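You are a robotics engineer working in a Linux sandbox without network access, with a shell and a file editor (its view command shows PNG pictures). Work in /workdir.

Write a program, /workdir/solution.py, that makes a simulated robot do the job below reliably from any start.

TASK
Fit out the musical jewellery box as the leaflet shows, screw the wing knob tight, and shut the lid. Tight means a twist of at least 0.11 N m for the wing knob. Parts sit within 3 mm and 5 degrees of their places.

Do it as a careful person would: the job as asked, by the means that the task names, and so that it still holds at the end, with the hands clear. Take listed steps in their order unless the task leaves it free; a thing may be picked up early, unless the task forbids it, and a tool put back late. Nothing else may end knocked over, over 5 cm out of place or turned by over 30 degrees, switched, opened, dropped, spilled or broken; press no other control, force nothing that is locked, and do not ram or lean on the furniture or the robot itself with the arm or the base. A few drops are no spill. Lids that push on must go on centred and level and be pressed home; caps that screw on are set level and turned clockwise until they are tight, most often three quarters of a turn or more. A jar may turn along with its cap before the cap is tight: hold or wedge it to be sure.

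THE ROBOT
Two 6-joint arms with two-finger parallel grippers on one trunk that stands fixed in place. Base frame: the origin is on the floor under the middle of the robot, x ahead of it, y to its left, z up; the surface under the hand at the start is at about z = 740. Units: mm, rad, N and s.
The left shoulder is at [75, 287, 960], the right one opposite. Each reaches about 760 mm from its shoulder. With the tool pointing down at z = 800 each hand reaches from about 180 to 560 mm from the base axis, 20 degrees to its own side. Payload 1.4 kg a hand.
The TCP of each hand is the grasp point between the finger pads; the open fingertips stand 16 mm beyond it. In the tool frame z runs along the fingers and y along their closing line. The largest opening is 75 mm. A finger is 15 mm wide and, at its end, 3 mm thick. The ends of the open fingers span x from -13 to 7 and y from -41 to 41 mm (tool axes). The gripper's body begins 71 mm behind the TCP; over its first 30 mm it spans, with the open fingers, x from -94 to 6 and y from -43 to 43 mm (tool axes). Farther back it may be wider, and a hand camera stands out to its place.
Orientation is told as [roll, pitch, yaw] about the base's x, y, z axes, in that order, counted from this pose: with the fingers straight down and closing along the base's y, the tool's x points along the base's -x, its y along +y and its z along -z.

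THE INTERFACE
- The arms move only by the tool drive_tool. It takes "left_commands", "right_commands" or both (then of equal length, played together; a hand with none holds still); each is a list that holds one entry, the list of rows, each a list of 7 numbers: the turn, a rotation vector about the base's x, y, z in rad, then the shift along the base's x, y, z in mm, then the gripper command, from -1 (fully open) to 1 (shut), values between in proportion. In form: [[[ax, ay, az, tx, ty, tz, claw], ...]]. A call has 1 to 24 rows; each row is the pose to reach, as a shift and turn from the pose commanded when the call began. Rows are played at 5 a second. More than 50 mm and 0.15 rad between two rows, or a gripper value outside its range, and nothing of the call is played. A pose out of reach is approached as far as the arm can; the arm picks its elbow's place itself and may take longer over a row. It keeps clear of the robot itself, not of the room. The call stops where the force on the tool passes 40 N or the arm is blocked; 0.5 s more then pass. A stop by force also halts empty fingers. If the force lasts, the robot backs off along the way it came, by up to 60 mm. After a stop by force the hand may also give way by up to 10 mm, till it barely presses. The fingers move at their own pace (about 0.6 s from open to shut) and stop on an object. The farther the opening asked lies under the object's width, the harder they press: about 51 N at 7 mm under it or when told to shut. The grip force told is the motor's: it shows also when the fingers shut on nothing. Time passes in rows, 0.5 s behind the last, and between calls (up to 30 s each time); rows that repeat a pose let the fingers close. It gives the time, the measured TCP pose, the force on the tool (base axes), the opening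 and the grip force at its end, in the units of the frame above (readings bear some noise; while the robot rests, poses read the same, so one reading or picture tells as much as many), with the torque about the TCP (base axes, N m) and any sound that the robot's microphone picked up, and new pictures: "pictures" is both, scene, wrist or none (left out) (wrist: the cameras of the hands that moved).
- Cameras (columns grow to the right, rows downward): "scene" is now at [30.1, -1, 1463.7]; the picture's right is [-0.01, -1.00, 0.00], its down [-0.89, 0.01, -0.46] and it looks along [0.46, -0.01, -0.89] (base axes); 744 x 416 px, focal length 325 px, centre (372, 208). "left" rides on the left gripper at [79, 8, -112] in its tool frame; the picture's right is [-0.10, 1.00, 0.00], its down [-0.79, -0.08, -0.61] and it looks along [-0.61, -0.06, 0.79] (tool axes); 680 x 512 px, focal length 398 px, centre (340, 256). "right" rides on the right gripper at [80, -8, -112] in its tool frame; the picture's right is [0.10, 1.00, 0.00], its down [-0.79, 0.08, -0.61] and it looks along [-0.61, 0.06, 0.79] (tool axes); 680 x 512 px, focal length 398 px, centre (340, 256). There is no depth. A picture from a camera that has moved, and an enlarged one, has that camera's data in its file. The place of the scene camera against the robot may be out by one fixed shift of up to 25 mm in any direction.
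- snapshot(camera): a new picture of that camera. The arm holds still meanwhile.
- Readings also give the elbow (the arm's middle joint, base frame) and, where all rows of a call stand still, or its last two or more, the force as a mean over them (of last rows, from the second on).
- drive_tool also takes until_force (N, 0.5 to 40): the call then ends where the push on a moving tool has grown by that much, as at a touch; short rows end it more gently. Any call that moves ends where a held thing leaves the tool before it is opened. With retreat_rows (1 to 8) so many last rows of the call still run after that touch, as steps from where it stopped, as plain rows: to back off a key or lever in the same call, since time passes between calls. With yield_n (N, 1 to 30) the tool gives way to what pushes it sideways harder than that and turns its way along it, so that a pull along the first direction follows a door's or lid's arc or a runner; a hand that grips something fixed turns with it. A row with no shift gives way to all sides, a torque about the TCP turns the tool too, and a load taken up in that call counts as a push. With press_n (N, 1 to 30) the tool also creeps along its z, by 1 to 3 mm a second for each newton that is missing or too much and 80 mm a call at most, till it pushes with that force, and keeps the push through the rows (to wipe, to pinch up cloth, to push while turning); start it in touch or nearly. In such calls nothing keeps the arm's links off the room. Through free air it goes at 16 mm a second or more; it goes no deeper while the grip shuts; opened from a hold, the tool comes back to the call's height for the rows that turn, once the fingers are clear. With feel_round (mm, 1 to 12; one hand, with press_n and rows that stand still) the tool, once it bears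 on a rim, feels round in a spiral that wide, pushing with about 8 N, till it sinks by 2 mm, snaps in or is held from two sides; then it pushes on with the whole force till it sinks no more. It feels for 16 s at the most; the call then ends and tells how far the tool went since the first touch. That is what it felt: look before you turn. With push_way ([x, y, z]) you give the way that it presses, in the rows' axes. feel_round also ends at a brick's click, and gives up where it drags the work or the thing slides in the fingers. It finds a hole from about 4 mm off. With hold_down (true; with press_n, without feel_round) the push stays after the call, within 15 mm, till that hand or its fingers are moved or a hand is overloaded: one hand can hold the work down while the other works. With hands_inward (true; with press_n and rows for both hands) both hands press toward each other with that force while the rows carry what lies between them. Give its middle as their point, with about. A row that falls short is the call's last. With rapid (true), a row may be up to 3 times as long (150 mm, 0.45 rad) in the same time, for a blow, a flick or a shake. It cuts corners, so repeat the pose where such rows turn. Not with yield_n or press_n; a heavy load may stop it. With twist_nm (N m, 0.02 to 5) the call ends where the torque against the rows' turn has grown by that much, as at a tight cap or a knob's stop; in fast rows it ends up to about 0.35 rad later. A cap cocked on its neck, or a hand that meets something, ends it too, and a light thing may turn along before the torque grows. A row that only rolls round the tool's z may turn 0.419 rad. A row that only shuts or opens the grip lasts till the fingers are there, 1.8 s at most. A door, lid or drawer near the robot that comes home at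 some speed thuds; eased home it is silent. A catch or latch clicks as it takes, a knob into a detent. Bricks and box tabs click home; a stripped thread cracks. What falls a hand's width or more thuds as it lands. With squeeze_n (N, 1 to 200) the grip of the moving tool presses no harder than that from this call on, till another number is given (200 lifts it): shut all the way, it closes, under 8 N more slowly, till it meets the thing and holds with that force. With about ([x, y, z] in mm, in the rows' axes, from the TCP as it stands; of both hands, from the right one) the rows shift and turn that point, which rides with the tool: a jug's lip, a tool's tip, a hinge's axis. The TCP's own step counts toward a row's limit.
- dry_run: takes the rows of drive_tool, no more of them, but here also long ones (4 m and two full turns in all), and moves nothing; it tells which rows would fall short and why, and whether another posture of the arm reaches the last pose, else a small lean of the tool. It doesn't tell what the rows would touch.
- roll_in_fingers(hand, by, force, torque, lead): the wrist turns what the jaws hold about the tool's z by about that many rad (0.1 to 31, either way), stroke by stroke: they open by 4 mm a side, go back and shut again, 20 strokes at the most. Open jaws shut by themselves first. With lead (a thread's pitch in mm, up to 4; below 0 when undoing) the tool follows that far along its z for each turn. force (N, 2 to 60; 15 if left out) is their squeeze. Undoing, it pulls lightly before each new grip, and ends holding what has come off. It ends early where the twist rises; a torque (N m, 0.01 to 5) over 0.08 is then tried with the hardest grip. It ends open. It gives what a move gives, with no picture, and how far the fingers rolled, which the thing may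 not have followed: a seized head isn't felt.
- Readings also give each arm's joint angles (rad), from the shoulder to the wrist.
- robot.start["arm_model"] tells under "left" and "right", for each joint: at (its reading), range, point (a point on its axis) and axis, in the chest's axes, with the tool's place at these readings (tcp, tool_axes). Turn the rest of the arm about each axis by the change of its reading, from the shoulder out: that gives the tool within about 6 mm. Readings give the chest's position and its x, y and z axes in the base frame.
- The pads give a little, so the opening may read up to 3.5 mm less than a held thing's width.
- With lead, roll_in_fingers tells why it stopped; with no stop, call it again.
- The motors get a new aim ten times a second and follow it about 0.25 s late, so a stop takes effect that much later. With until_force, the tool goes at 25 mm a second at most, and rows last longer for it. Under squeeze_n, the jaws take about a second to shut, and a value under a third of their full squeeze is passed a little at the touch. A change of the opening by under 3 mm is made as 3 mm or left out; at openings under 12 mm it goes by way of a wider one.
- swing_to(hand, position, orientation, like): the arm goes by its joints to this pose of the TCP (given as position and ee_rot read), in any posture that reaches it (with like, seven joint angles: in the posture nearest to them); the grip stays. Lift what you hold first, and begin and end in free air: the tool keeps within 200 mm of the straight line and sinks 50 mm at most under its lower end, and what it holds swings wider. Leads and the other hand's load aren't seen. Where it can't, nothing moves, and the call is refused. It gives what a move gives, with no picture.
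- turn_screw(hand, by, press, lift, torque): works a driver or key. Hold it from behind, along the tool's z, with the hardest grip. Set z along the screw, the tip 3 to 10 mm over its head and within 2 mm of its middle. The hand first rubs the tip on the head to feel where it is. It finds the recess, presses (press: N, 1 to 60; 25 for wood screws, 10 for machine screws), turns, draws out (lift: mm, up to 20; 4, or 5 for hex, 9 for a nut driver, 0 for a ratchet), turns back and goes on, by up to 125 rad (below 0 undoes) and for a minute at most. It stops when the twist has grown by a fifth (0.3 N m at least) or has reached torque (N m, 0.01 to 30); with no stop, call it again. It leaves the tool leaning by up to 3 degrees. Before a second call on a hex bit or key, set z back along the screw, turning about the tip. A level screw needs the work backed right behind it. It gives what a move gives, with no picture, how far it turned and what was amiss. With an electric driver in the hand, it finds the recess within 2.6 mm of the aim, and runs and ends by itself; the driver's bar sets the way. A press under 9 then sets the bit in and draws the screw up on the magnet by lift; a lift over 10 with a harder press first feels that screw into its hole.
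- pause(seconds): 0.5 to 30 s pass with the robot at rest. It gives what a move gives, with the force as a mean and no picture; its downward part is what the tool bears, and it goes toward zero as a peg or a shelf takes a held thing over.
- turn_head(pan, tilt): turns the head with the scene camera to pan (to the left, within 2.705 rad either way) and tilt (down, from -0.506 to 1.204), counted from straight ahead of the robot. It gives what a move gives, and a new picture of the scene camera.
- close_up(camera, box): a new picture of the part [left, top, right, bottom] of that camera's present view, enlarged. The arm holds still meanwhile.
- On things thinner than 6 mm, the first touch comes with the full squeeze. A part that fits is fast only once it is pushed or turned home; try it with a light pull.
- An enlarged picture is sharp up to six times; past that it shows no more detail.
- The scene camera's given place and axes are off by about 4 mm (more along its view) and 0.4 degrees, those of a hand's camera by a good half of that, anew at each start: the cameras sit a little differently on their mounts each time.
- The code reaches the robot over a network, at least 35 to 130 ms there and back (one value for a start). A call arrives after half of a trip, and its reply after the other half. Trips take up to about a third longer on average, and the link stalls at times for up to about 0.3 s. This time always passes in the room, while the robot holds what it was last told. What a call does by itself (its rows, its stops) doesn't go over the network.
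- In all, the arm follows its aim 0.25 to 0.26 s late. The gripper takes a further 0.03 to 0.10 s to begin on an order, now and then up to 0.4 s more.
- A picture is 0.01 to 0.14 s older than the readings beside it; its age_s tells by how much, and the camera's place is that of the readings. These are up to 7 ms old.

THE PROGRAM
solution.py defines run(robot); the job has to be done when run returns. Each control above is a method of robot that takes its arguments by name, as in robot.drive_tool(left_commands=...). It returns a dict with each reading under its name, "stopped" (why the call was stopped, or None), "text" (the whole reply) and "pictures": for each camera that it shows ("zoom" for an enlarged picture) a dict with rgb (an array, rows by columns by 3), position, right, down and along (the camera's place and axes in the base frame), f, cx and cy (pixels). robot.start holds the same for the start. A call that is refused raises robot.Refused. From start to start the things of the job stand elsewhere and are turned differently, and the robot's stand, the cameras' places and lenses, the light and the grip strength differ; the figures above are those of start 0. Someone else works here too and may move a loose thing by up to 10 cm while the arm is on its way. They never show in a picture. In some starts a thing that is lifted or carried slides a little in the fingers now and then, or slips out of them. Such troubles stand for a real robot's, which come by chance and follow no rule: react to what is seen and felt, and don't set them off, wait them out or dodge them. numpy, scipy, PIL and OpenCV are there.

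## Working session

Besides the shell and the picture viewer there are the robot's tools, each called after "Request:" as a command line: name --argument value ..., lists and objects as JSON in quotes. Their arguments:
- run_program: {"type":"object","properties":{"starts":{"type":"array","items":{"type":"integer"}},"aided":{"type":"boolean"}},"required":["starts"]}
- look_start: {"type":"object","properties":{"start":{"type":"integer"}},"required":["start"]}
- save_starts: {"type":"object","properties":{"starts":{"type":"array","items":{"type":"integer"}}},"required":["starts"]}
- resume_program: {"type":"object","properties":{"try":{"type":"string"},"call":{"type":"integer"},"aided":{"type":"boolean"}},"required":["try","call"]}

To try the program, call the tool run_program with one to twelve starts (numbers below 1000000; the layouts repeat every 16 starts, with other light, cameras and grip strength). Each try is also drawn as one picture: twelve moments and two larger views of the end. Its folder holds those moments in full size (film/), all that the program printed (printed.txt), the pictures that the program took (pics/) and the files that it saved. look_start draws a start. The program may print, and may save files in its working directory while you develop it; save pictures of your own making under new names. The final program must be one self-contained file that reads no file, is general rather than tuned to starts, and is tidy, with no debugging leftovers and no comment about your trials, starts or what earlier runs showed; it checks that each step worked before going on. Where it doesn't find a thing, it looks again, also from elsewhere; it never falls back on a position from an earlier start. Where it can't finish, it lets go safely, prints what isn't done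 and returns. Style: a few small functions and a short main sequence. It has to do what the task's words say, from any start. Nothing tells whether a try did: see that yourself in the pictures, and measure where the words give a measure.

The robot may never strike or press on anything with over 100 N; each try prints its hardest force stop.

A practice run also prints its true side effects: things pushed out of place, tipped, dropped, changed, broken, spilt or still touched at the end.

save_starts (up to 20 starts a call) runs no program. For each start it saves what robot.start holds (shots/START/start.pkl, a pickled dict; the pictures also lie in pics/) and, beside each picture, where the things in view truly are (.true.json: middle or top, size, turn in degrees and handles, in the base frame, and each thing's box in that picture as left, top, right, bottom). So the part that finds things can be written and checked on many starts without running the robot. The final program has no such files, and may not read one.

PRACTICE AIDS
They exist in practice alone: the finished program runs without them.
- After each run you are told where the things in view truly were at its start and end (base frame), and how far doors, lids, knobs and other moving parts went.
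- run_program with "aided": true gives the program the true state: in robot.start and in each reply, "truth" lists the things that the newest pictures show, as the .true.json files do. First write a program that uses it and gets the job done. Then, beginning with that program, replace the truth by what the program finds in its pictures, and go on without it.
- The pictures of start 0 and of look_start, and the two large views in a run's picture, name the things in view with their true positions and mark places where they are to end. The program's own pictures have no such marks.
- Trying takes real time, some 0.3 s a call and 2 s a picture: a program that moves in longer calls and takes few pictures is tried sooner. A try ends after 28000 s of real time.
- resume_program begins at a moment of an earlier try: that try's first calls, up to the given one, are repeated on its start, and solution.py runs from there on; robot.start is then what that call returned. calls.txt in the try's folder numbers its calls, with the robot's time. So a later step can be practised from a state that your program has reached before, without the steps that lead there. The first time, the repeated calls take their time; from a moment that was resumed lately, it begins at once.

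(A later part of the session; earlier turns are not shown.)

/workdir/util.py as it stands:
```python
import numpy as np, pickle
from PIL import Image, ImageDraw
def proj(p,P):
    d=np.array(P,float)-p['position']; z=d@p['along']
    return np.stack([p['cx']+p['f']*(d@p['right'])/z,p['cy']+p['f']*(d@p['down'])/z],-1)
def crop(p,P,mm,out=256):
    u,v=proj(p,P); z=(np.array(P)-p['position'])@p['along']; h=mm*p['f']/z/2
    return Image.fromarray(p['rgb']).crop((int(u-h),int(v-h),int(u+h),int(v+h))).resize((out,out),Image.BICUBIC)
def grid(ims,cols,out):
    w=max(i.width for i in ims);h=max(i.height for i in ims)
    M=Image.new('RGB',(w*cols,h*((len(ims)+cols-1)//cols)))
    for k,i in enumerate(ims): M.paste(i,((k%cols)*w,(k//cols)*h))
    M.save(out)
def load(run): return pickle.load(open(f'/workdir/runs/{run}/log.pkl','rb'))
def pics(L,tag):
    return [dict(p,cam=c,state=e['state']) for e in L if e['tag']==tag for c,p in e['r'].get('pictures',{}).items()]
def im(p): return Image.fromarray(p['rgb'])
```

```bash
cd /workdir && cat src/g_find.py; for s in 81 88; do echo == $s; cut -c1-170 runs/047_start$s/notes.txt | grep -n -A400 "STEP screw" | grep -v "held\|stroke \|^[0-9]*-[0-9]* [0-9]*s start" | head -70; done
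```

```text
# ---------------------------------------------------------------- finding things on the table

AREA = (130, 870, -700, 500)  # the part of the table that is searched: least and greatest x and y
SCALE = 1.25  # pixels to the mm in a plan


def plan_of(views, rise=0.0):
    """Joins views from one spot into a picture that looks straight down; unseen pixels are masked."""
    x0, x1, y0, y1 = AREA
    eye, size = views[0].eye + (0, 0, rise), (int((y1 - y0) * SCALE), int((x1 - x0) * SCALE))
    picture = dict(rgb=np.zeros((*size[::-1], 3), np.uint8), f=SCALE * (eye[2] - TABLE), position=eye,
                   cx=SCALE * (y1 - eye[1]), cy=SCALE * (x1 - eye[0]),
                   right=(0, -1, 0), down=(-1, 0, 0), along=(0, 0, -1))
    ground = View(picture).on_level(np.mgrid[:size[0], :size[1]].T, TABLE)
    seen = np.zeros(len(ground), bool)
    for view in views:
        uv = view.project(ground - (0, 0, rise)).astype(np.float32)
        new = view.shows(ground - (0, 0, rise), 0) & ~seen
        warped = cv2.remap(view.rgb, uv.reshape(*size[::-1], 2), None, cv2.INTER_CUBIC)
        picture['rgb'].reshape(-1, 3)[new] = warped.reshape(-1, 3)[new]
        seen |= new
    plan = View(picture)
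    plan.mask = seen.reshape(size[::-1])
    return plan


def hues(plan):
    """Masks of the pixels that have each colour of the kit, judged against the grey of the table around them."""
    light = plan.tone.mean(-1)
    slope = np.hypot(*np.gradient(cv2.GaussianBlur(light, (0, 0), 0.7)))
    detail = slope > max(0.02, 4.5 * np.median(slope[plan.mask]))
    plain = plan.mask & ~ndimage.maximum_filter(detail, 9) & (np.ptp(plan.tone, axis=2) < 0.3) & (light > 4.2)
    usual = np.median(plan.tone[plain], axis=0)
    plain &= abs(light - usual.mean()) < 0.35
    weight = cv2.blur(plain.astype(np.float32), (251, 251))[..., None] + 0.05
    d = plan.tone - usual - cv2.blur((plan.tone - usual) * plain[..., None], (251, 251)) / weight
    light, red, yellow = d.mean(-1), d[..., 0] - d[..., 1], d[..., 1] - d[..., 2]
    found = dict(burgundy=(red > 0.45) & (yellow < 0.1), walnut=(red > 0.25) & (light < -0.25) & (yellow < 0.7),
                 cream=(light > 0.1) & (red < 0.13) & (yellow > 0.04) & (yellow < 0.3),
                 black=(light < -0.6) & (abs(red) < 0.2) & (abs(yellow) < 0.3),
                 brass=(yellow > np.clip(2 * red, 0.28, 0.65)) | ((light > 0.35) & (red > 0.06) & (yellow > 0.14)),
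                 wood=(abs(light) < 0.6) & (red > 0.1) & (red < 0.35) & (yellow > 0.18) & (yellow < 0.6),
                 bare=plain, steel=detail & ndimage.minimum_filter((abs(red) < 0.12) & (abs(yellow) < 0.15), 9))
    return {name: mask & plan.mask for name, mask in found.items()}


def seeds(mask, width, share, count):
    """The middles of the patches, about that many mm wide, that hold at least that share of the mask."""
    size = int(width * SCALE / 3)
    dense = cv2.resize(mask.astype(np.float32), None, fx=1 / 3, fy=1 / 3, interpolation=cv2.INTER_AREA)
    dense = cv2.GaussianBlur(dense, (0, 0), size / 3)
    peaks = np.argwhere((dense == ndimage.maximum_filter(dense, size)) & (dense > 0.6 * share))
    return [3 * p[::-1] + 1 for p in sorted(peaks, key=lambda p: -dense[tuple(p)])[:count]]


def sightings(plan, colour, kind, shape, rests, doubt=2.0):
    """The poses in which the plan shows this shape, best first, each with its merit; doubt is that of the height."""
    found = []
    for rest in rests:
        corners = apply(rest, shape.corners)
        middle = (corners.min(0) + corners.max(0)) / 2
        lying = move(*-middle[:2]) @ rest
        centred = Shape([apply(lying, s) for s in shape.solids], max(1.0, shape.radius / 25), shape.crease)
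        grain = max(0.9, centred.radius / 28)
        turns = np.arange(0, 180 if kind.twofold and rest[2, 2] > 0.9 else 360, 2.2 * grain / centred.radius / DEG) * DEG
        reaches = (round(2.5 * grain + 2), round(1.5 * grain + 2), round(grain + 2), 3, 2)
        for pixel in seeds(colour, kind.patch, kind.share, int(3 + 300 / kind.patch)):
            x, y, _ = plan.on_level(pixel, TABLE + middle[2])[0]
            fits = [refine([plan], centred, T, (8, 8, doubt, 0.01, 0.01, 0.1), reaches)[:2]
                    for T in slide_onto(plan, centred, flat(x, y, 0), 0.6 * max(centred.radius, kind.patch), turns,
                                        grain, 5)]
            for T, support in sorted(fits, key=lambda fit: -fit[1])[:1]:
                shown = len(outline(plan, centred, T)[0]) / len(centred.edges(apply(inv(T), plan.eye)))
                inside = plan.silhouette(centred, T) & plan.mask
                if shown > 0.35 and colour[inside].mean() > kind.share:
                    found.append((support * shown ** 0.2, flat(*T[:2, 3], heading(T), T[2, 3]) @ lying))
    return sorted(found, key=lambda item: -item[0])


def leaflet_behind(plan, box):
    """The pose of the leaflet's foot, which stands across the table beyond the box."""
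    foot, x = Shape([LEAFLET.corners * (1, 0.3, 0.3)], step=5), apply(box, OPEN_BOX.corners)[:, 0].max()
    guesses = slide_onto(plan, foot, flat(x + 50, box[1, 3], 0), 150, np.arange(-105, -74, 2.5) * DEG, 4, 20)
    fits = [refine([plan], foot, T, (8, 8, 1, 0.003, 0.003, 0.1))[:2] for T in guesses if T[0, 3] > x - 10]
    return max(fits, key=lambda fit: fit[1], default=[flat(x + 20, box[1, 3], -np.pi / 2)])[0]


def scene_views(link):
    """Enlarged views from the head that tile the table."""
    whole = View(link.call('turn_head', pan=0, tilt=1.0)['pictures']['scene'])
    uv = whole.project(np.array([(x, y, TABLE) for x in (AREA[0] + 40, AREA[1]) for y in AREA[2:]]))
    low, high = np.maximum(uv.min(0), 0), np.minimum(uv.max(0), whole.size)
    counts = np.ceil((high - low) / (whole.size * whole.f / 1200 - 2)).astype(int)
    cell = ((high - low) / counts / whole.size).max() * whole.size + 2
    corners = product(*(np.linspace(a, b, n) for a, b, n in zip(low, high - cell, counts)))
    return [View(link.call('close_up', camera='scene', box=[*corner, *(corner + cell)])['pictures']['zoom'])
            for corner in corners]


def head_view(link, points):
    """An enlarged view from the head that takes in these points."""
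    whole = View(link.call('turn_head', pan=0, tilt=1.0)['pictures']['scene'])
    uv = whole.project(points)
    cell = min(1, ((np.ptp(uv, axis=0) + 40) / whole.size).max()) * whole.size
    corner = np.clip((uv.min(0) + uv.max(0) - cell) / 2, 0, whole.size - cell)
    return View(link.call('close_up', camera='scene', box=[*corner, *(corner + cell)])['pictures']['zoom'])


def scene_plan(views, rise):
    """The plan of the table from the head's views, raised by that much, without the robot's dark stand."""
    plan = plan_of(views, rise)
    dark = (plan.tone[:, int(150 * SCALE):int(850 * SCALE)].mean(-1) < 4.3).mean(1) > 0.8
    dark[:int((AREA[1] - 270) * SCALE)] = False
    if dark.any():
        plan.mask[dark.argmax() - 3:, :int((AREA[3] + 510) * SCALE)] = False
    return plan


def ways_to_lie(shape):
    """The poses of a shape on each face of its convex hull, but its top, that it can come to rest on."""
    hull, rests = ConvexHull(shape.corners), []
    faces, numbers = np.unique(hull.equations.round(3), axis=0, return_inverse=True)
    a, b, c = shape.corners[hull.simplices].swapaxes(0, 1)
    areas = np.bincount(numbers, np.linalg.norm(np.cross(b - a, c - a), axis=1))
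    for face in faces[(areas > 0.3 * areas.max()) & (faces[:, 2] < 0.5)]:
        rests.append(move(z=-face[3]))
        rests[-1][:3, :3] = Rotation.align_vectors([0, 0, -1], face[:3])[0].as_matrix()
    return rests


def borne(T, things):
    """Whether the cover at T is as high as it has to be there: on the pegs of the rest, or else on the table."""
    return all((abs(apply(inv(rest.pose), T[:3, 3])[:2]) < (65, 30)).all() == (T[2, 3] > TABLE + 9)
               for rest in things if rest.kind is PARTS_REST and rest.pose is not None)


def find(plan, things):
    """Gives a pose to each thing without one that the plan shows; holders come before what lies on them."""
    colours, taken = hues(plan), np.zeros(plan.mask.shape, bool)
    for thing in sorted(things, key=lambda thing: thing.pose is None):
        kind = thing.kind
        if thing.pose is None and thing.holder and thing.holder.pose is not None:
            thing.pose = thing.holder.pose @ thing.slot
        if thing.pose is None and kind is LEAFLET_KIND and things[0].pose is not None:
            thing.pose = leaflet_behind(plan, things[0].pose)
        if thing.pose is None and not thing.holder and kind.colour:
            shape = laden(thing, things)
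            rests = [*kind.rests, *(ways_to_lie(shape) if thing.fallen else [])]
            found = sightings(plan, colours[kind.colour] & ~taken, kind, shape, rests)
            thing.pose = next((T for merit, T in found if merit > kind.merit and (kind is not PLATE or borne(T, things))), None)
            for merit, T in found[:3]:
                if merit > 0.6 * kind.merit and all(norm((T - M)[:2, 3]) > 30 for M in thing.glimpses):
                    thing.glimpses += (T,)
        if thing.pose is not None and kind is not PARTS_REST:
            taken |= ndimage.maximum_filter(plan.silhouette(kind.shape, thing.pose), 5 if kind.colour == 'wood' else 11)
    return colours['bare'] | taken


def known_ground(plan, known, things):
    """Points of the table, among the things on it, with nothing unknown around them."""
    room = ndimage.distance_transform_edt(ndimage.binary_closing(known, iterations=8)) / SCALE
    points = np.array(list(product(range(260, 520, 20), range(-460, 420, 20))), float)
    hull = ConvexHull(np.vstack([apply(thing.pose, thing.kind.shape.corners)[:, :2] for thing in things])).equations
    col, row = plan.project(np.c_[points, np.full(len(points), TABLE)]).astype(int).T
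    return points[(room[row, col] > 45) & ((points @ hull[:, :2].T + hull[:, 2]).max(1) < -15)]
== 81
122:263 387s STEP screw on the wing knob
123-263 387s way wing knob 10.18 [('left', 10, 12, 44, 0), ('right', 0, 4, 20, 0)]
124-268 407s sight wing knob 0.64 [0.6 3.6 1.4 0.0 -0.1 -0.2]
125-270 409s sight wing knob 0.57 [-0.2 0.0 -0.1 -0.0 -0.0 -0.1]
126-276 417s seize 11.00 12
128-279 421s way wing knob 9.82 [('left', False, 12, 0, 0), ('right', 0, 4, 20, 0)]
130-285 438s pass 0.34 [-13.4 -2.2 9.1 -0.5 -0.6 2.2]
131-287 440s pass 0.33 [-1.0 0.8 0.2 -0.1 0.0 0.1]
132-291 446s foot 0 [-3.71 -1.27  6.19]
133-294 450s seize 3.00 4
134-298 459s slid 0.49 0.54 [1.1 -0.0 2.6 -0.2 -0.1 -0.1]
136-298 459s way wing knob 1.28 [('right', False, 4, 0, 0), ('right', 0, 4, 20, 0)]
138-302 468s sight box 0.59 [-0.4 -1.0 -0.5 0.1 -0.2 0.4]
140-305 473s sight box 0.59 [0.7 -0.9 -0.3 0.1 0.0 -0.3]
141-313 484s peck [4.8 2.4 11.8 0.5 -1.1 -0.1] [3.7 1.7 8.9 0.1 -0.3 -0.1] 11.30
142-315 485s slid 0.50 0.63 [-4.0 -0.4 1.2 -0.0 -7.3 -0.3]
144-315 485s sight box 0.58 [-0.9 1.0 0.3 -0.0 0.1 0.0]
145-328 501s peck [3.3 4.6 8.9 0.6 -0.4 -0.1] [3.6 2.2 7.0 -0.4 -0.1 0.0] 8.30
147-330 502s sight box 0.58 [0.8 -0.9 0.7 -0.1 -0.1 0.0]
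148-342 517s peck [3.2 1.9 7.0 0.2 -0.5 -0.1] [3.2 1.7 6.1 -0.2 -0.6 0.0] 8.10
150-344 518s sight box 0.59 [-0.2 -0.5 -0.2 -0.2 -0.1 -0.1]
151-352 529s peck [2.9 2.3 7.5 0.5 -0.7 0.1] [3.3 2.5 6.6 0.1 -0.7 0.3] 9.00
152-352 529s TROUBLE the wing knob does not go in
153-353 529s TRUTH lid [180.0] [([396.0, -144.0, 757.0], -88.0)]
155-355 531s way wing knob 3.14 [('right', False, 4, 0, 0), ('right', 7, 4, 20, 0)]
156-358 536s slid 0.46 0.75 [-1.1 0.2 -0.9 0.1 -8.1 0.2]
158-358 536s sight box 0.58 [0.2 -0.8 -0.1 -0.1 0.1 -0.0]
160-361 542s sight box 0.60 [0.1 1.0 -0.8 0.1 -0.1 0.1]
161-374 558s peck [2.1 -5.1 36.7 -1.6 -0.2 0.6] [2.7 -10.4 35.5 -6.0 -0.1 2.2] 16.70
163-376 560s sight box 0.58 [-1.1 0.2 -0.2 0.5 0.1 -0.1]
164-389 577s peck [4.3 -11.8 37.9 -5.1 -0.7 1.6] [4.3 -17.6 36.5 -10.5 -0.0 3.7] 17.00
166-391 579s sight box 0.59 [0.3 0.1 0.1 0.1 0.0 -0.1]
167-404 596s peck [4.1 -15.4 37.2 -5.3 -1.3 1.2] [4.3 -22.2 35.4 -11.3 -1.1 3.5] 17.00
169-406 598s sight box 0.58 [-0.4 0.3 0.1 -0.0 0.1 0.1]
170-419 615s peck [4.5 -20.8 36.9 -6.6 -1.0 1.2] [5.2 -28.7 35.3 -12.4 -0.6 3.2] 16.50
171-419 615s TROUBLE the wing knob does not go in
172-420 615s TRUTH lid [180.0] [([396.0, -145.0, 757.0], -88.0)]
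173-422 617s slid 0.48 0.52 [-4.0 -0.1 -2.1 -0.1 3.3 -0.3]
175-422 617s way wing knob 4.43 [('right', False, 4, 0, 0), ('right', 15, 4, 20, 0)]
177-431 642s way wing knob 2.10 [('right', 0, 4, 36, 0), ('right', 0, 4, 20, 0)]
178-435 646s sight wing knob 0.29 [-20.0 -14.4 0.1 -0.1 0.1 -7.7]
179-435 646s TROUBLE the wing knob is not where it was
180-436 646s TRUTH lid [180.0] [([358.0, -268.0, 757.0], -97.0)]
181-449 655s survey ['pillow', 'wing knob']
182-454 676s learn left 0.00 [0.0 0.0 0.0 0.0 0.0 0.0]
183-454 676s TROUBLE the box is not where it was
184-455 676s TRUTH lid [] [([358.0, -268.0, 757.0], -97.0)]
185-468 688s survey ['pillow', 'wing knob']
186-473 708s learn left 0.00 [0.0 0.0 0.0 0.0 0.0 0.0]
187-473 708s TROUBLE the box is not where it was
188-474 708s TRUTH lid [] [([358.0, -268.0, 757.0], -97.0)]
189-487 720s survey ['pillow', 'wing knob']
190-492 741s learn left 0.00 [0.0 0.0 0.0 0.0 0.0 0.0]
191-492 741s TROUBLE the box is not where it was
192-493 741s TRUTH lid [] [([358.0, -268.0, 757.0], -97.0)]
193-505 750s survey ['pillow', 'wing knob']
194-510 771s learn left 0.00 [0.0 0.0 0.0 0.0 0.0 0.0]
195-510 771s TROUBLE the box is not where it was
196-511 771s TRUTH lid [] [([358.0, -268.0, 757.0], -97.0)]
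197-524 783s survey ['pillow', 'wing knob']
198-529 804s learn left 0.00 [0.0 0.0 0.0 0.0 0.0 0.0]
199-529 804s TROUBLE the box is not where it was
200-530 804s TRUTH lid [] [([358.0, -268.0, 757.0], -97.0)]
201-543 816s survey ['pillow', 'wing knob']
202-548 837s learn left 0.00 [0.0 0.0 0.0 0.0 0.0 0.0]
203-548 837s TROUBLE the box is not where it was
204-549 837s TRUTH lid [] [([358.0, -268.0, 757.0], -97.0)]
205-562 848s survey ['pillow', 'wing knob']
206-567 869s learn left 0.00 [0.0 0.0 0.0 0.0 0.0 0.0]
207-567 869s TROUBLE the box is not where it was
== 88
127:307 433s STEP screw on the wing knob
128-319 442s survey ['wing knob']
129-323 457s learn left 0.63 [-15.4 -2.1 -0.9 0.3 -0.5 -0.0]
130-329 474s learn right 0.70 [-3.5 2.5 0.1 0.4 -0.0 0.4]
131-333 486s scan left [396. 512.] ['wing knob']
132-335 492s scan left [264. 509.] ['wing knob']
133-337 497s scan left [200. 450.] ['wing knob']
134-339 503s scan left [260. 350.] ['wing knob']
135-342 514s scan left [260. 250.] ['wing knob']
136-344 519s scan left [253. 160.] ['wing knob']
137-346 524s scan left [260.  50.] ['wing knob']
138-351 541s scan right [260. -50.] []
139-351 541s way wing knob inf None
140-351 541s way wing knob 20.49 [('right', 38, 12, 44, 0), ('left', 40, 4, 20, 0)]
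141-351 541s way wing knob 18.37 [('right', 38, 12, 36, 0), ('left', 40, 4, 20, 0)]
142-355 560s sight wing knob 0.61 [-1.5 -1.1 3.8 0.2 0.0 -0.6]
143-357 562s sight wing knob 0.59 [-0.8 0.3 -0.3 -0.0 0.1 -0.2]
144-360 567s seize 0.00 12
145-360 567s TROUBLE the fingers missed the wing knob
146-361 567s TRUTH lid [180.0] [([272.0, -65.0, 757.0], -70.0)]
147-375 580s survey ['wing knob']
148-379 595s learn left 0.61 [0.5 -0.4 0.2 0.0 -0.1 0.0]
149-385 612s learn right 0.70 [-0.6 -0.9 -3.3 -0.3 0.0 0.0]
150-397 621s survey []
151-401 636s learn left 0.62 [0.0 0.1 -0.2 0.0 0.0 0.1]
152-407 653s learn right 0.69 [-0.1 -0.1 -0.1 -0.0 0.0 -0.0]
153-407 653s way wing knob inf None
154-407 653s way wing knob 18.92 [('right', 33, 12, 25, 0), ('left', 5, 4, 20, 0)]
155-407 653s way wing knob 18.92 [('right', 33, 12, 25, 0), ('left', 5, 4, 20, 0)]
156-411 673s sight wing knob 0.64 [-5.1 1.7 4.0 0.3 0.1 -0.2]
157-412 675s TROUBLE a move was cut short: row 4 (row 4: the arm would meet the robot's body; short by 5.0 mm and 0.0 rad)
158-413 675s TRUTH lid [180.0] [([272.0, -65.0, 757.0], -70.0)]
159-416 679s way wing knob inf None
160-416 679s way wing knob inf None
161-416 679s way wing knob 21.17 [('right', 38, 12, 36, 0), ('left', 40, 4, 20, 0)]
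162-420 690s sight wing knob 0.65 [0.7 -1.1 0.7 0.1 -0.0 -0.1]
163-422 692s sight wing knob 0.58 [-0.2 1.2 -0.4 -0.0 0.0 -0.3]
164-424 694s TROUBLE a move was cut short: row 1 (row 1: the arm would meet the robot's body; short by 10.0 mm and 0.035 rad)
165-425 694s TRUTH lid [180.0] [([272.0, -65.0, 757.0], -70.0)]
166-428 699s way wing knob inf None
167-428 699s way wing knob inf None
168-428 699s way wing knob 24.11 [('right', 38, 12, 36, 0), ('left', 40, 4, 20, 0)]
169-432 709s sight wing knob 0.67 [-0.6 -0.4 0.2 0.2 0.0 0.5]
170-434 711s sight wing knob 0.58 [-0.9 1.2 0.1 -0.0 0.0 0.0]
171-436 713s TROUBLE a move was cut short: row 1 (row 1: the arm would meet the robot's body; short by 18.0 mm and 0.052 rad)
172-437 713s TRUTH lid [180.0] [([272.0, -65.0, 757.0], -70.0)]
173-440 718s way wing knob inf None
174-440 718s way wing knob inf None
175-440 718s way wing knob 27.28 [('right', 38, 12, 36, 0), ('left', 40, 4, 20, 0)]
176-444 728s sight wing knob 0.63 [-1.0 -1.5 0.5 0.0 0.1 0.2]
177-446 730s sight wing knob 0.59 [0.6 0.9 -0.6 -0.0 0.0 -0.2]
178-448 733s TROUBLE a move was cut short: row 1 (row 1: the arm would meet the robot's body; short by 14.0 mm and 0.017 rad)
179-449 733s TRUTH lid [180.0] [([272.0, -65.0, 757.0], -70.0)]
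180-452 737s way wing knob inf None
181-452 737s way wing knob inf None
182-452 737s way wing knob 30.51 [('right', 38, 12, 36, 0), ('left', 40, 4, 20, 0)]
183-456 747s sight wing knob 0.65 [-0.2 -0.2 0.6 0.1 0.0 0.2]
184-458 749s sight wing knob 0.57 [0.8 0.8 -0.5 -0.0 0.0 -0.2]
185-460 751s TROUBLE a move was cut short: row 1 (row 1: the arm would meet the robot's body; short by 17.0 mm and 0.052 rad)
186-461 751s TRUTH lid [180.0] [([272.0, -65.0, 757.0], -70.0)]
```

```bash
cd /workdir && ls runs/047_start81 | grep "fit\(2[6-9]\|3[0-9]\)" | tr '\n' ' '; cut -c1-150 runs/047_start81/notes.txt | sed -n 122,160p | grep held; cat dev/fh.py
```

```text
fit262_63.jpg fit262_64.jpg fit268_65.jpg fit270_66.jpg fit279_67.jpg fit281_68.jpg fit285_69.jpg fit287_70.jpg fit298_71.jpg fit298_72.jpg fit302_73.jpg fit302_74.jpg fit305_75.jpg fit305_76.jpg fit315_77.jpg fit315_78.jpg fit315_79.jpg fit330_80.jpg fit330_81.jpg fit344_82.jpg fit344_83.jpg fit355_84.jpg fit358_85.jpg fit358_86.jpg fit358_87.jpg fit361_88.jpg fit361_89.jpg fit376_90.jpg fit376_91.jpg fit391_92.jpg fit391_93.jpg 279 421s held 0.60 [-0.1 -0.1 -1.1 0.0 2.2 -0.0]
281 429s held 0.60 [-0.2 -0.2 -1.1 0.1 1.4 0.0]
298 459s held 0.49 [1.9 -0.0 0.7 -0.1 -0.4 -0.0]
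302 468s held 0.50 [-2.4 -0.2 -0.7 -0.1 0.4 -0.3]
305 473s held 0.55 [-2.6 -0.2 -0.7 -0.1 0.2 -0.3]
315 485s held 0.63 [0.0 0.0 0.0 0.0 0.0 0.0]
330 502s held 0.51 [-0.1 0.1 -0.1 0.0 0.3 0.1]
344 518s held 0.59 [-1.1 0.1 -0.4 0.0 -0.1 0.0]
355 531s held 0.57 [-0.9 0.1 -0.3 0.0 0.8 0.0]
358 536s held 0.75 [0.0 0.0 0.0 0.0 0.0 0.0]
361 542s held 0.51 [-0.3 -0.2 -0.1 -0.1 0.2 -0.2]
import sys,glob,pickle
sys.path.insert(0,'/workdir')
from util import *
run=sys.argv[1]; w=int(sys.argv[2]); box=tuple(map(int,sys.argv[3].split(','))); ims=[]
for a in sys.argv[4:]:
    n,k=(a.split(':')+['0'])[:2]
    f=sorted(glob.glob(f'/workdir/runs/{run}/fit{int(n):03d}_*.jpg'),key=lambda f:int(f.split('_')[-1][:-4]))[int(k)]
    i=Image.open(f).crop(box); i=i.resize((w,w*i.height//i.width),Image.LANCZOS); ImageDraw.Draw(i).text((3,3),a,fill=(255,255,0)); ims.append(i)
grid(ims,min(len(ims),1400//w),'/tmp/a.png')
```

```bash
cd /workdir && python3 dev/fh.py 047_start81 460 220,200,520,500 285 298:1 305 315:1 330 344 355 358:1 361
```

```text
(no output)
```

View /tmp/a.png

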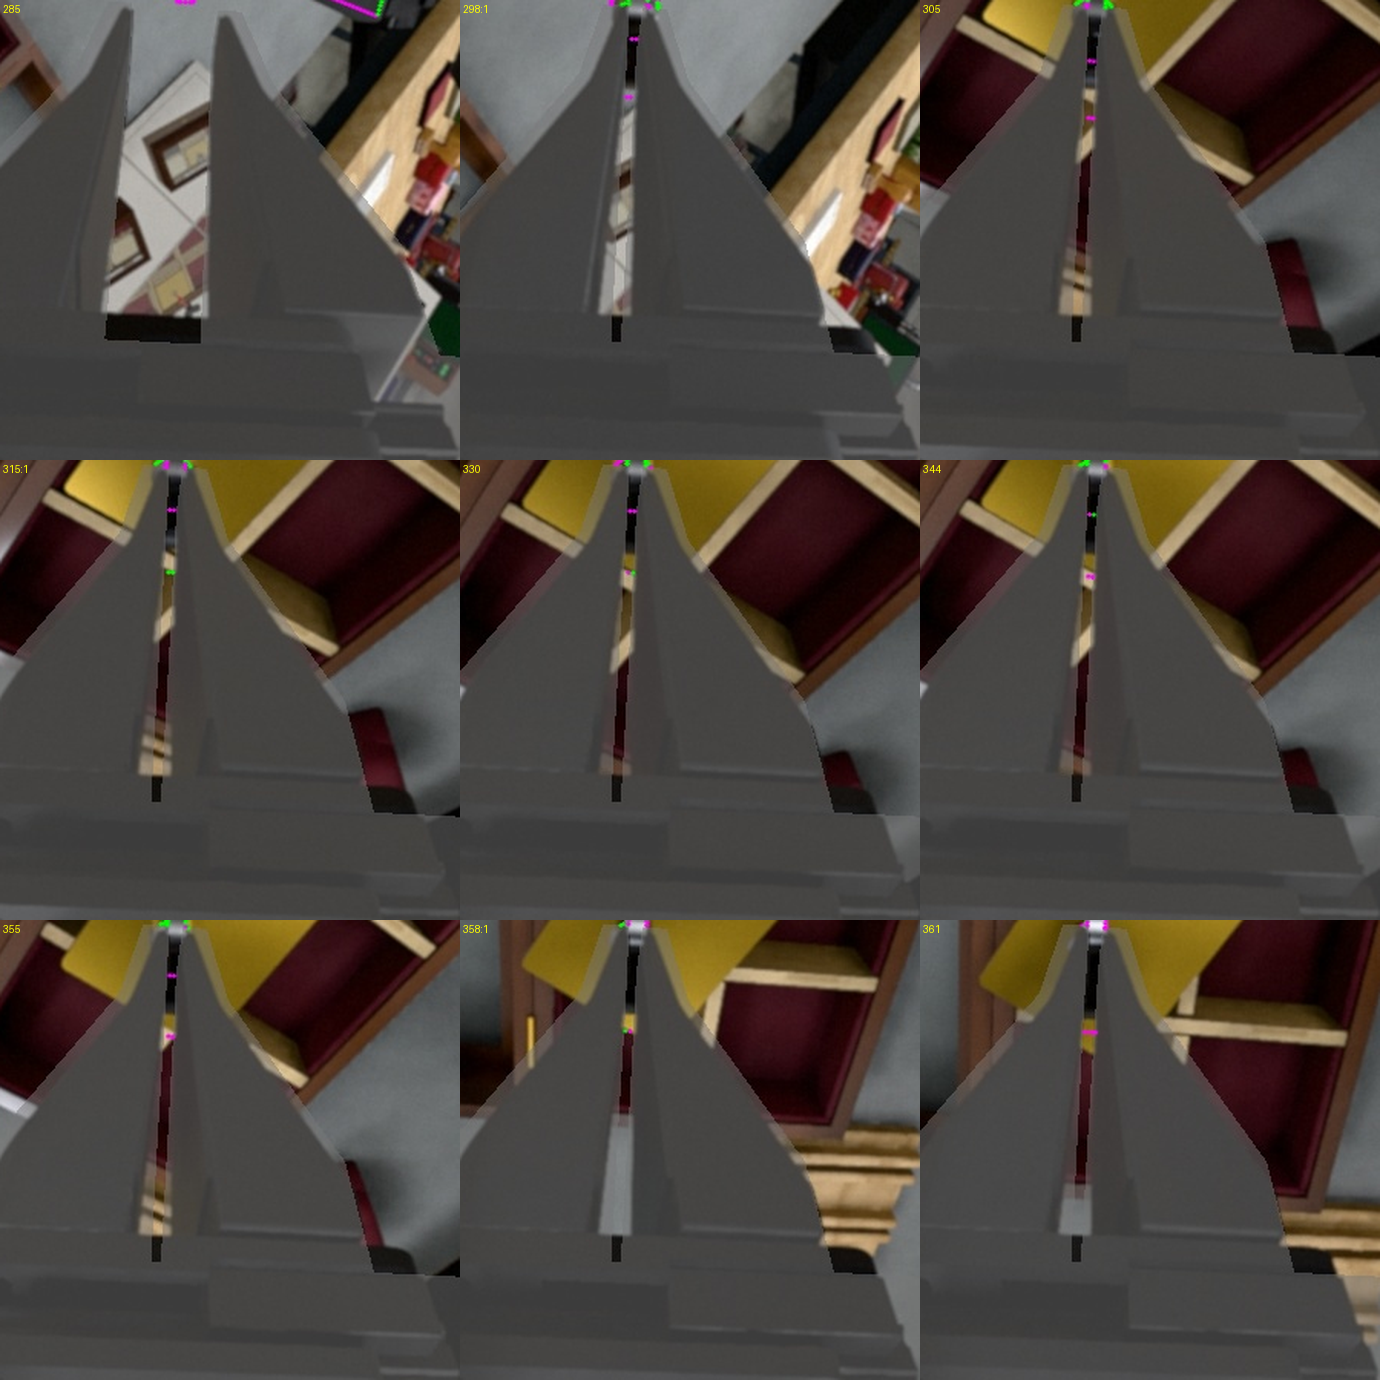

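```bash
cd /workdir && python3 dev/fh.py 047_start81 460 210,60,450,280 262:1 285 298:1 305 315:1 330 344 355 358:1
```

```text
(no output)
```

View /tmp/a.png

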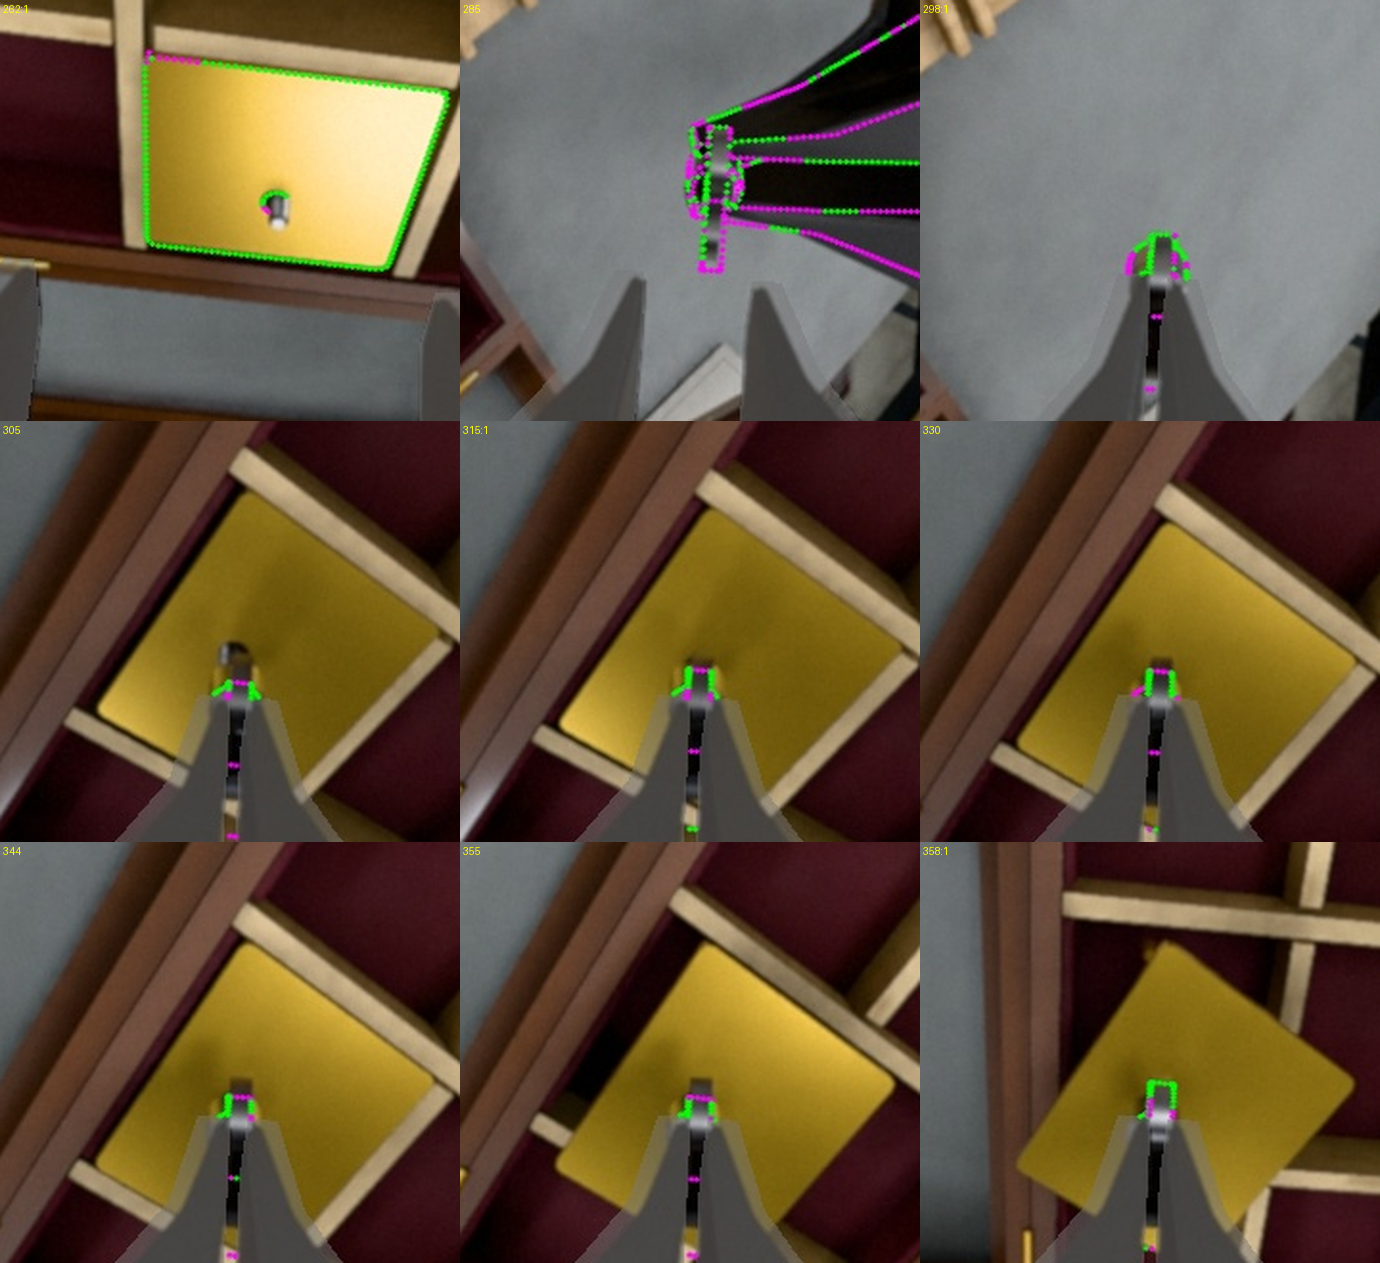

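```bash
cd /workdir && for r in runs/04[3-7]_*; do grep -H -A14 " foot " $r/notes.txt | grep " foot \| peck " | head -2 | cut -c6-140; done; echo; grep -H "left the tool" runs/0[34]*/notes.txt | grep STOPPED | cut -c6-130; ls -d runs/0[34]*_* | wc -l
```

```text
047_start81/notes.txt:291 446s foot 0 [-3.71 -1.27  6.19]
047_start81/notes.txt-313 484s peck [4.8 2.4 11.8 0.5 -1.1 -0.1] [3.7 1.7 8.9 0.1 -0.3 -0.1] 11.30

030_start1/notes.txt:299 470s STOPPED stopped in row 1 (right hand): the held thing left the tool; the commanded pose is now 
030_start2/notes.txt:994 1706s STOPPED stopped in row 6 (left hand): the held thing left the tool; the commanded pose is now 
030_start7/notes.txt:421 725s STOPPED stopped in row 4 (right hand): the held thing left the tool; the commanded pose is now 
030_start7/notes.txt:447 769s STOPPED stopped in row 5 (right hand): the held thing left the tool; the commanded pose is now 
030_start7/notes.txt:473 810s STOPPED stopped in row 3 (right hand): the held thing left the tool; the commanded pose is now 
030_start7/notes.txt:540 917s STOPPED stopped in row 4 (right hand): the held thing left the tool; the commanded pose is now 
030_start9/notes.txt:215 369s STOPPED stopped in row 5 (right hand): the held thing left the tool; the commanded pose is now 
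031_start9/notes.txt:93 324s STOPPED stopped in row 5 (right hand): the held thing left the tool; the commanded pose is now t
039_start31/notes.txt:342 498s STOPPED stopped in row 8 (right hand): the held thing left the tool; the commanded pose is now
042_start43/notes.txt:487 726s STOPPED stopped in row 5 (right hand): the held thing left the tool; the commanded pose is now
042_start43/notes.txt:699 1091s STOPPED stopped in row 4 (right hand): the held thing left the tool; the commanded pose is no
042_start43/notes.txt:742 1164s STOPPED stopped in row 3 (right hand): the held thing left the tool; the commanded pose is no
042_start43/notes.txt:789 1247s STOPPED stopped in row 5 (right hand): the held thing left the tool; the commanded pose is no
043_start43/notes.txt:312 974s STOPPED stopped in row 3 (right hand): the held thing left the tool; the commanded pose is now
046_start65/notes.txt:563 882s STOPPED stopped in row 1 (right hand): the held thing left the tool; the commanded pose is now
046_start65/notes.txt:574 896s STOPPED stopped in row 3 (right hand): the held thing left the tool; the commanded pose is now
046_start65/notes.txt:578 902s STOPPED stopped in row 3 (right hand): the held thing left the tool; the commanded pose is now
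046_start65/notes.txt:603 942s STOPPED stopped in row 3 (right hand): the held thing left the tool; the commanded pose is now
046_start67/notes.txt:149 239s STOPPED stopped in row 8 (right hand): the held thing left the tool; the commanded pose is now
046_start67/notes.txt:233 431s STOPPED stopped in row 6 (left hand): the held thing left the tool; the commanded pose is now 
047_start80/notes.txt:57 97s STOPPED stopped in row 1 (left hand): the held thing left the tool; the commanded pose is now th
44
```

```bash
cd /workdir && cut -c1-150 runs/047_start93/notes.txt | head -75
```

```text
0 0s CHECKPOINT 0 0
0 0s STEP fit the long divider
13 13s survey []
18 35s learn left 0.69 [3.2 -13.3 5.9 -2.5 -0.8 0.4]
25 50s learn right 0.71 [9.3 8.5 2.0 2.1 0.1 -4.7]
25 50s way long divider 1.44 [('right', 0, 5.1, 37.1, 0), ('right', 0, 5.1, 21.1, 0)]
30 60s sight rack 0.65 [-1.7 3.4 3.0 0.9 0.1 -0.1]
32 62s sight long divider 0.68 [-1.5 1.2 -0.3 -0.0 0.1 0.0]
40 70s seize 4.20 5.10
43 74s slid 0.49 0.52 [1.5 -0.1 -4.3 0.2 0.4 -0.3]
43 74s held 0.49 [-1.0 -0.0 -1.3 0.2 -1.7 -0.1]
43 74s way long divider 0.82 [('right', False, 5.1, 0, 0), ('right', 2, 5.1, 21.1, 0)]
46 80s held 0.61 [-0.7 -0.0 -1.5 0.2 -1.4 -0.1]
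46 80s sight box 0.69 [-2.0 0.3 -2.7 -0.7 0.0 0.1]
49 83s held 0.61 [-0.7 0.0 -1.4 0.3 -1.4 -0.2]
49 83s sight box 0.69 [0.0 0.2 0.0 -0.1 0.0 -0.2]
53 88s peck [5.4 4.8 11.5 1.5 -1.7 0.1] [-3.4 -5.2 -7.0 -1.6 1.2 0.1] 4.90
66 102s peck [4.3 3.7 8.6 1.1 -1.4 0.1] [-2.3 -2.0 -6.6 -0.9 0.7 0.1] 5.40
75 113s peck [5.2 4.4 10.4 1.3 -1.6 -0.0] [-4.6 -3.8 -6.7 -1.4 1.2 0.2] 4.90
80 119s peck [5.3 4.5 11.2 1.5 -1.8 -0.2] [-4.7 -4.2 -6.9 -1.4 1.2 -0.1] 4.30
87 127s peck [4.3 3.8 8.3 1.3 -1.7 0.0] [-4.2 -4.4 -7.1 -1.4 0.9 0.2] 4.40
89 129s held 0.63 [-0.5 -0.0 -1.1 0.3 -0.1 -0.1]
89 129s sight box 0.70 [-0.1 0.6 0.5 0.0 0.0 -0.4]
98 139s peck [3.8 3.3 8.2 0.7 -1.0 -0.1] [-4.0 -3.9 -7.2 -1.9 1.3 0.2] 5.50
102 144s peck [5.1 3.7 9.5 0.9 -1.3 0.0] [-0.9 -1.1 -7.0 -1.0 0.8 -0.1] 5.00
107 151s peck [4.4 3.8 9.2 0.9 -1.0 -0.0] [-4.4 -3.4 -6.6 -1.5 1.7 0.2] 4.80
115 160s peck [4.5 4.1 9.0 1.1 -1.3 0.1] [-3.8 -3.2 -6.9 -1.3 1.2 0.2] 5.30
120 167s peck [5.0 3.7 9.7 1.4 -1.7 0.1] [-1.6 -3.5 -6.8 -1.0 0.6 -0.1] 5.30
122 168s held 0.61 [-0.4 -0.0 -1.0 0.4 1.0 -0.1]
122 168s sight box 0.69 [0.4 0.6 0.1 -0.0 0.1 -0.3]
126 174s peck [5.3 3.8 9.8 0.8 -1.2 -0.1] [-2.9 -3.6 -5.9 -1.3 1.4 -0.2] 5.10
130 179s peck [5.5 4.3 10.5 1.1 -1.8 0.1] [-2.2 -3.7 -6.3 -1.2 0.6 -0.1] 5.30
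144 194s peck [2.7 3.2 6.5 0.9 -1.1 0.1] [-4.3 -3.4 -7.0 -1.3 1.1 0.2] 5.60
149 200s peck [4.9 3.8 9.1 1.2 -1.5 -0.1] [-4.2 -3.4 -7.0 -1.1 1.1 -0.0] 4.60
155 208s peck [4.0 3.6 8.6 1.4 -1.7 0.1] [-4.6 -2.8 -6.6 -0.8 0.7 0.2] 4.60
157 209s held 0.63 [-0.5 -0.0 -1.0 0.5 1.9 -0.1]
157 209s sight box 0.70 [0.0 1.0 -0.0 -0.0 -0.0 0.1]
170 223s peck [4.9 4.3 8.8 1.1 -1.4 0.2] [-1.0 0.3 -5.8 -0.7 0.6 0.1] 4.70
181 235s peck [5.1 3.7 8.9 1.0 -1.3 0.1] [-0.3 -1.3 -3.3 -0.7 0.8 -0.0] 8.20
186 242s peck [5.1 4.2 9.5 1.0 -1.2 -0.3] [-2.3 -3.5 -6.0 -1.7 1.1 -0.0] 5.20
189 246s peck [4.7 3.8 8.6 0.6 -0.9 0.2] [-2.9 -3.4 -7.4 -1.9 1.8 0.2] 4.40
192 251s peck [5.3 3.7 9.9 1.2 -1.7 -0.1] [-3.3 -4.2 -7.6 -1.2 0.8 -0.0] 4.80
192 251s TROUBLE the long divider does not go in
193 251s TRUTH lid [180.0] [([302.0, -143.0, 757.0], -90.0)]
195 253s held 0.60 [-0.6 0.0 -0.6 0.4 2.3 -0.0]
195 253s way long divider 9.13 [('right', False, 5.1, 0, 0), ('right', 2, 5.1, 21.1, 0)]
198 257s held 0.61 [-0.7 0.0 -0.5 0.4 2.3 -0.0]
198 257s sight box 0.71 [1.1 -1.2 -0.9 0.1 -0.1 -0.1]
201 260s held 0.63 [-0.6 0.0 -0.6 0.4 2.4 -0.1]
201 260s sight box 0.70 [0.6 0.6 0.2 -0.1 -0.0 -0.2]
206 266s peck [5.5 4.6 10.4 1.2 -1.4 -0.2] [-3.6 -3.0 -6.1 -1.1 1.3 -0.2] 4.10
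212 273s peck [5.0 3.5 9.2 1.1 -1.5 0.0] [-2.8 -2.3 -7.5 -1.1 1.0 0.1] 5.40
220 283s peck [5.1 4.4 10.0 1.2 -1.6 0.1] [-5.0 -3.0 -7.4 -1.2 1.4 0.2] 3.00
226 290s peck [4.8 3.7 8.5 1.2 -1.6 0.1] [-4.6 -3.3 -8.0 -1.3 1.1 0.3] 4.70
229 294s peck [4.3 3.7 9.1 1.3 -1.7 -0.0] [-4.9 -2.8 -6.8 -0.7 1.0 0.2] 3.60
231 296s held 0.68 [-0.9 0.0 -0.3 0.5 2.9 -0.1]
231 296s sight box 0.71 [-0.2 0.7 0.7 -0.0 0.1 -0.3]
239 305s peck [4.3 2.7 7.5 0.6 -0.7 -0.1] [-4.8 -4.1 -8.7 -1.5 2.0 0.0] 2.70
240 307s down 0 [-4.0 -2.9 7.9 -1.1 0.7 -0.1]
241 309s down 3 [-4.3 -2.7 7.6 -1.0 0.8 -0.1]
243 310s held 0.66 [-0.7 0.1 -0.7 0.4 5.9 0.2]
243 310s sight box 0.68 [-0.1 0.2 -0.9 0.0 0.0 0.0]
243 310s release [-3.7 -3.0 10.2 -4.3 0.9 -0.3]
249 318s sight box 0.59 [0.8 -0.5 -0.1 0.0 0.0 -0.3]
249 318s inspect long divider 0.67 [0.3 -1.3 -0.7 -2.4 1.9 1.8]
249 318s proud 3.73
250 318s TRUTH long divider [ 6.1 -2.9 33. ] 0 {'tilt': 8, 'foot_top_z': [746.0, 801.0]}
250 318s CHECKPOINT 1 250
250 318s STEP fit the short divider
250 318s way short divider 0.98 [('right', 0, 5.1, 37.1, 0), ('right', 0, 5.1, 21.1, 0)]
254 325s sight rack 0.65 [-1.5 -0.0 1.8 0.4 -0.3 0.0]
256 327s sight short divider 0.74 [0.4 0.3 -0.1 0.0 0.0 0.1]
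264 335s seize 4.20 5.10
267 338s held 0.67 [-1.2 0.2 -2.0 0.1 -0.4 -0.2]
267 338s way short divider 0.81 [('right', False, 5.1, 0, 0), ('right', 0, 5.1, 21.1, 0)]
```

```bash
cd /workdir && python3 dev/fh.py 047_start93 690 0,0,680,512 243:1 249:1; python3 - <<'E'
import pickle,numpy as np
np.set_printoptions(precision=2,suppress=True,linewidth=200)
L=pickle.load(open('runs/047_start93/log.pkl','rb'))
for n in (49,52,53,66,75,80,87,98,102,107,115,120,170,181,239,240,241):
    r=L[n-1]['r']; 
    if 'right_torque' in r: print(n,np.array(r['right_contact_force']),np.array(r['right_torque']))
E
```

```text
52 [-0.1  0.  -0.2] [ 0.03 -0.03 -0.01]
53 [-1.4  1.7  4.9] [-0.49 -0.03 -0.01]
66 [-1.7  0.3  5.4] [-0.36  0.   -0.05]
75 [-1.2  0.4  4.9] [-0.36  0.02  0.01]
80 [-1.5  0.1  4.3] [-0.35 -0.01  0.03]
87 [-2.2 -0.3  4.4] [-0.35 -0.02  0.03]
98 [-2.6  0.9  5.5] [-0.43 -0.02  0.  ]
102 [-1.6  0.6  5. ] [-0.3  -0.06 -0.04]
107 [-2.7  0.3  4.8] [-0.35  0.01  0.01]
115 [-2.3  0.   5.3] [-0.4  -0.01  0.01]
120 [-2.1  0.5  5.3] [-0.39 -0.01 -0.01]
170 [-2.   0.3  4.7] [-0.37 -0.01 -0.07]
181 [-2.2 -2.4  8.2] [ 0.42 -0.04 -0.04]
239 [-2.3  0.1  2.7] [-0.22  0.   -0.02]
240 [ 0.   2.3 12.6] [-0.04  0.05 -0.05]
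241 [-1.   1.4 15.5] [-0.08  0.05 -0.1 ]
```

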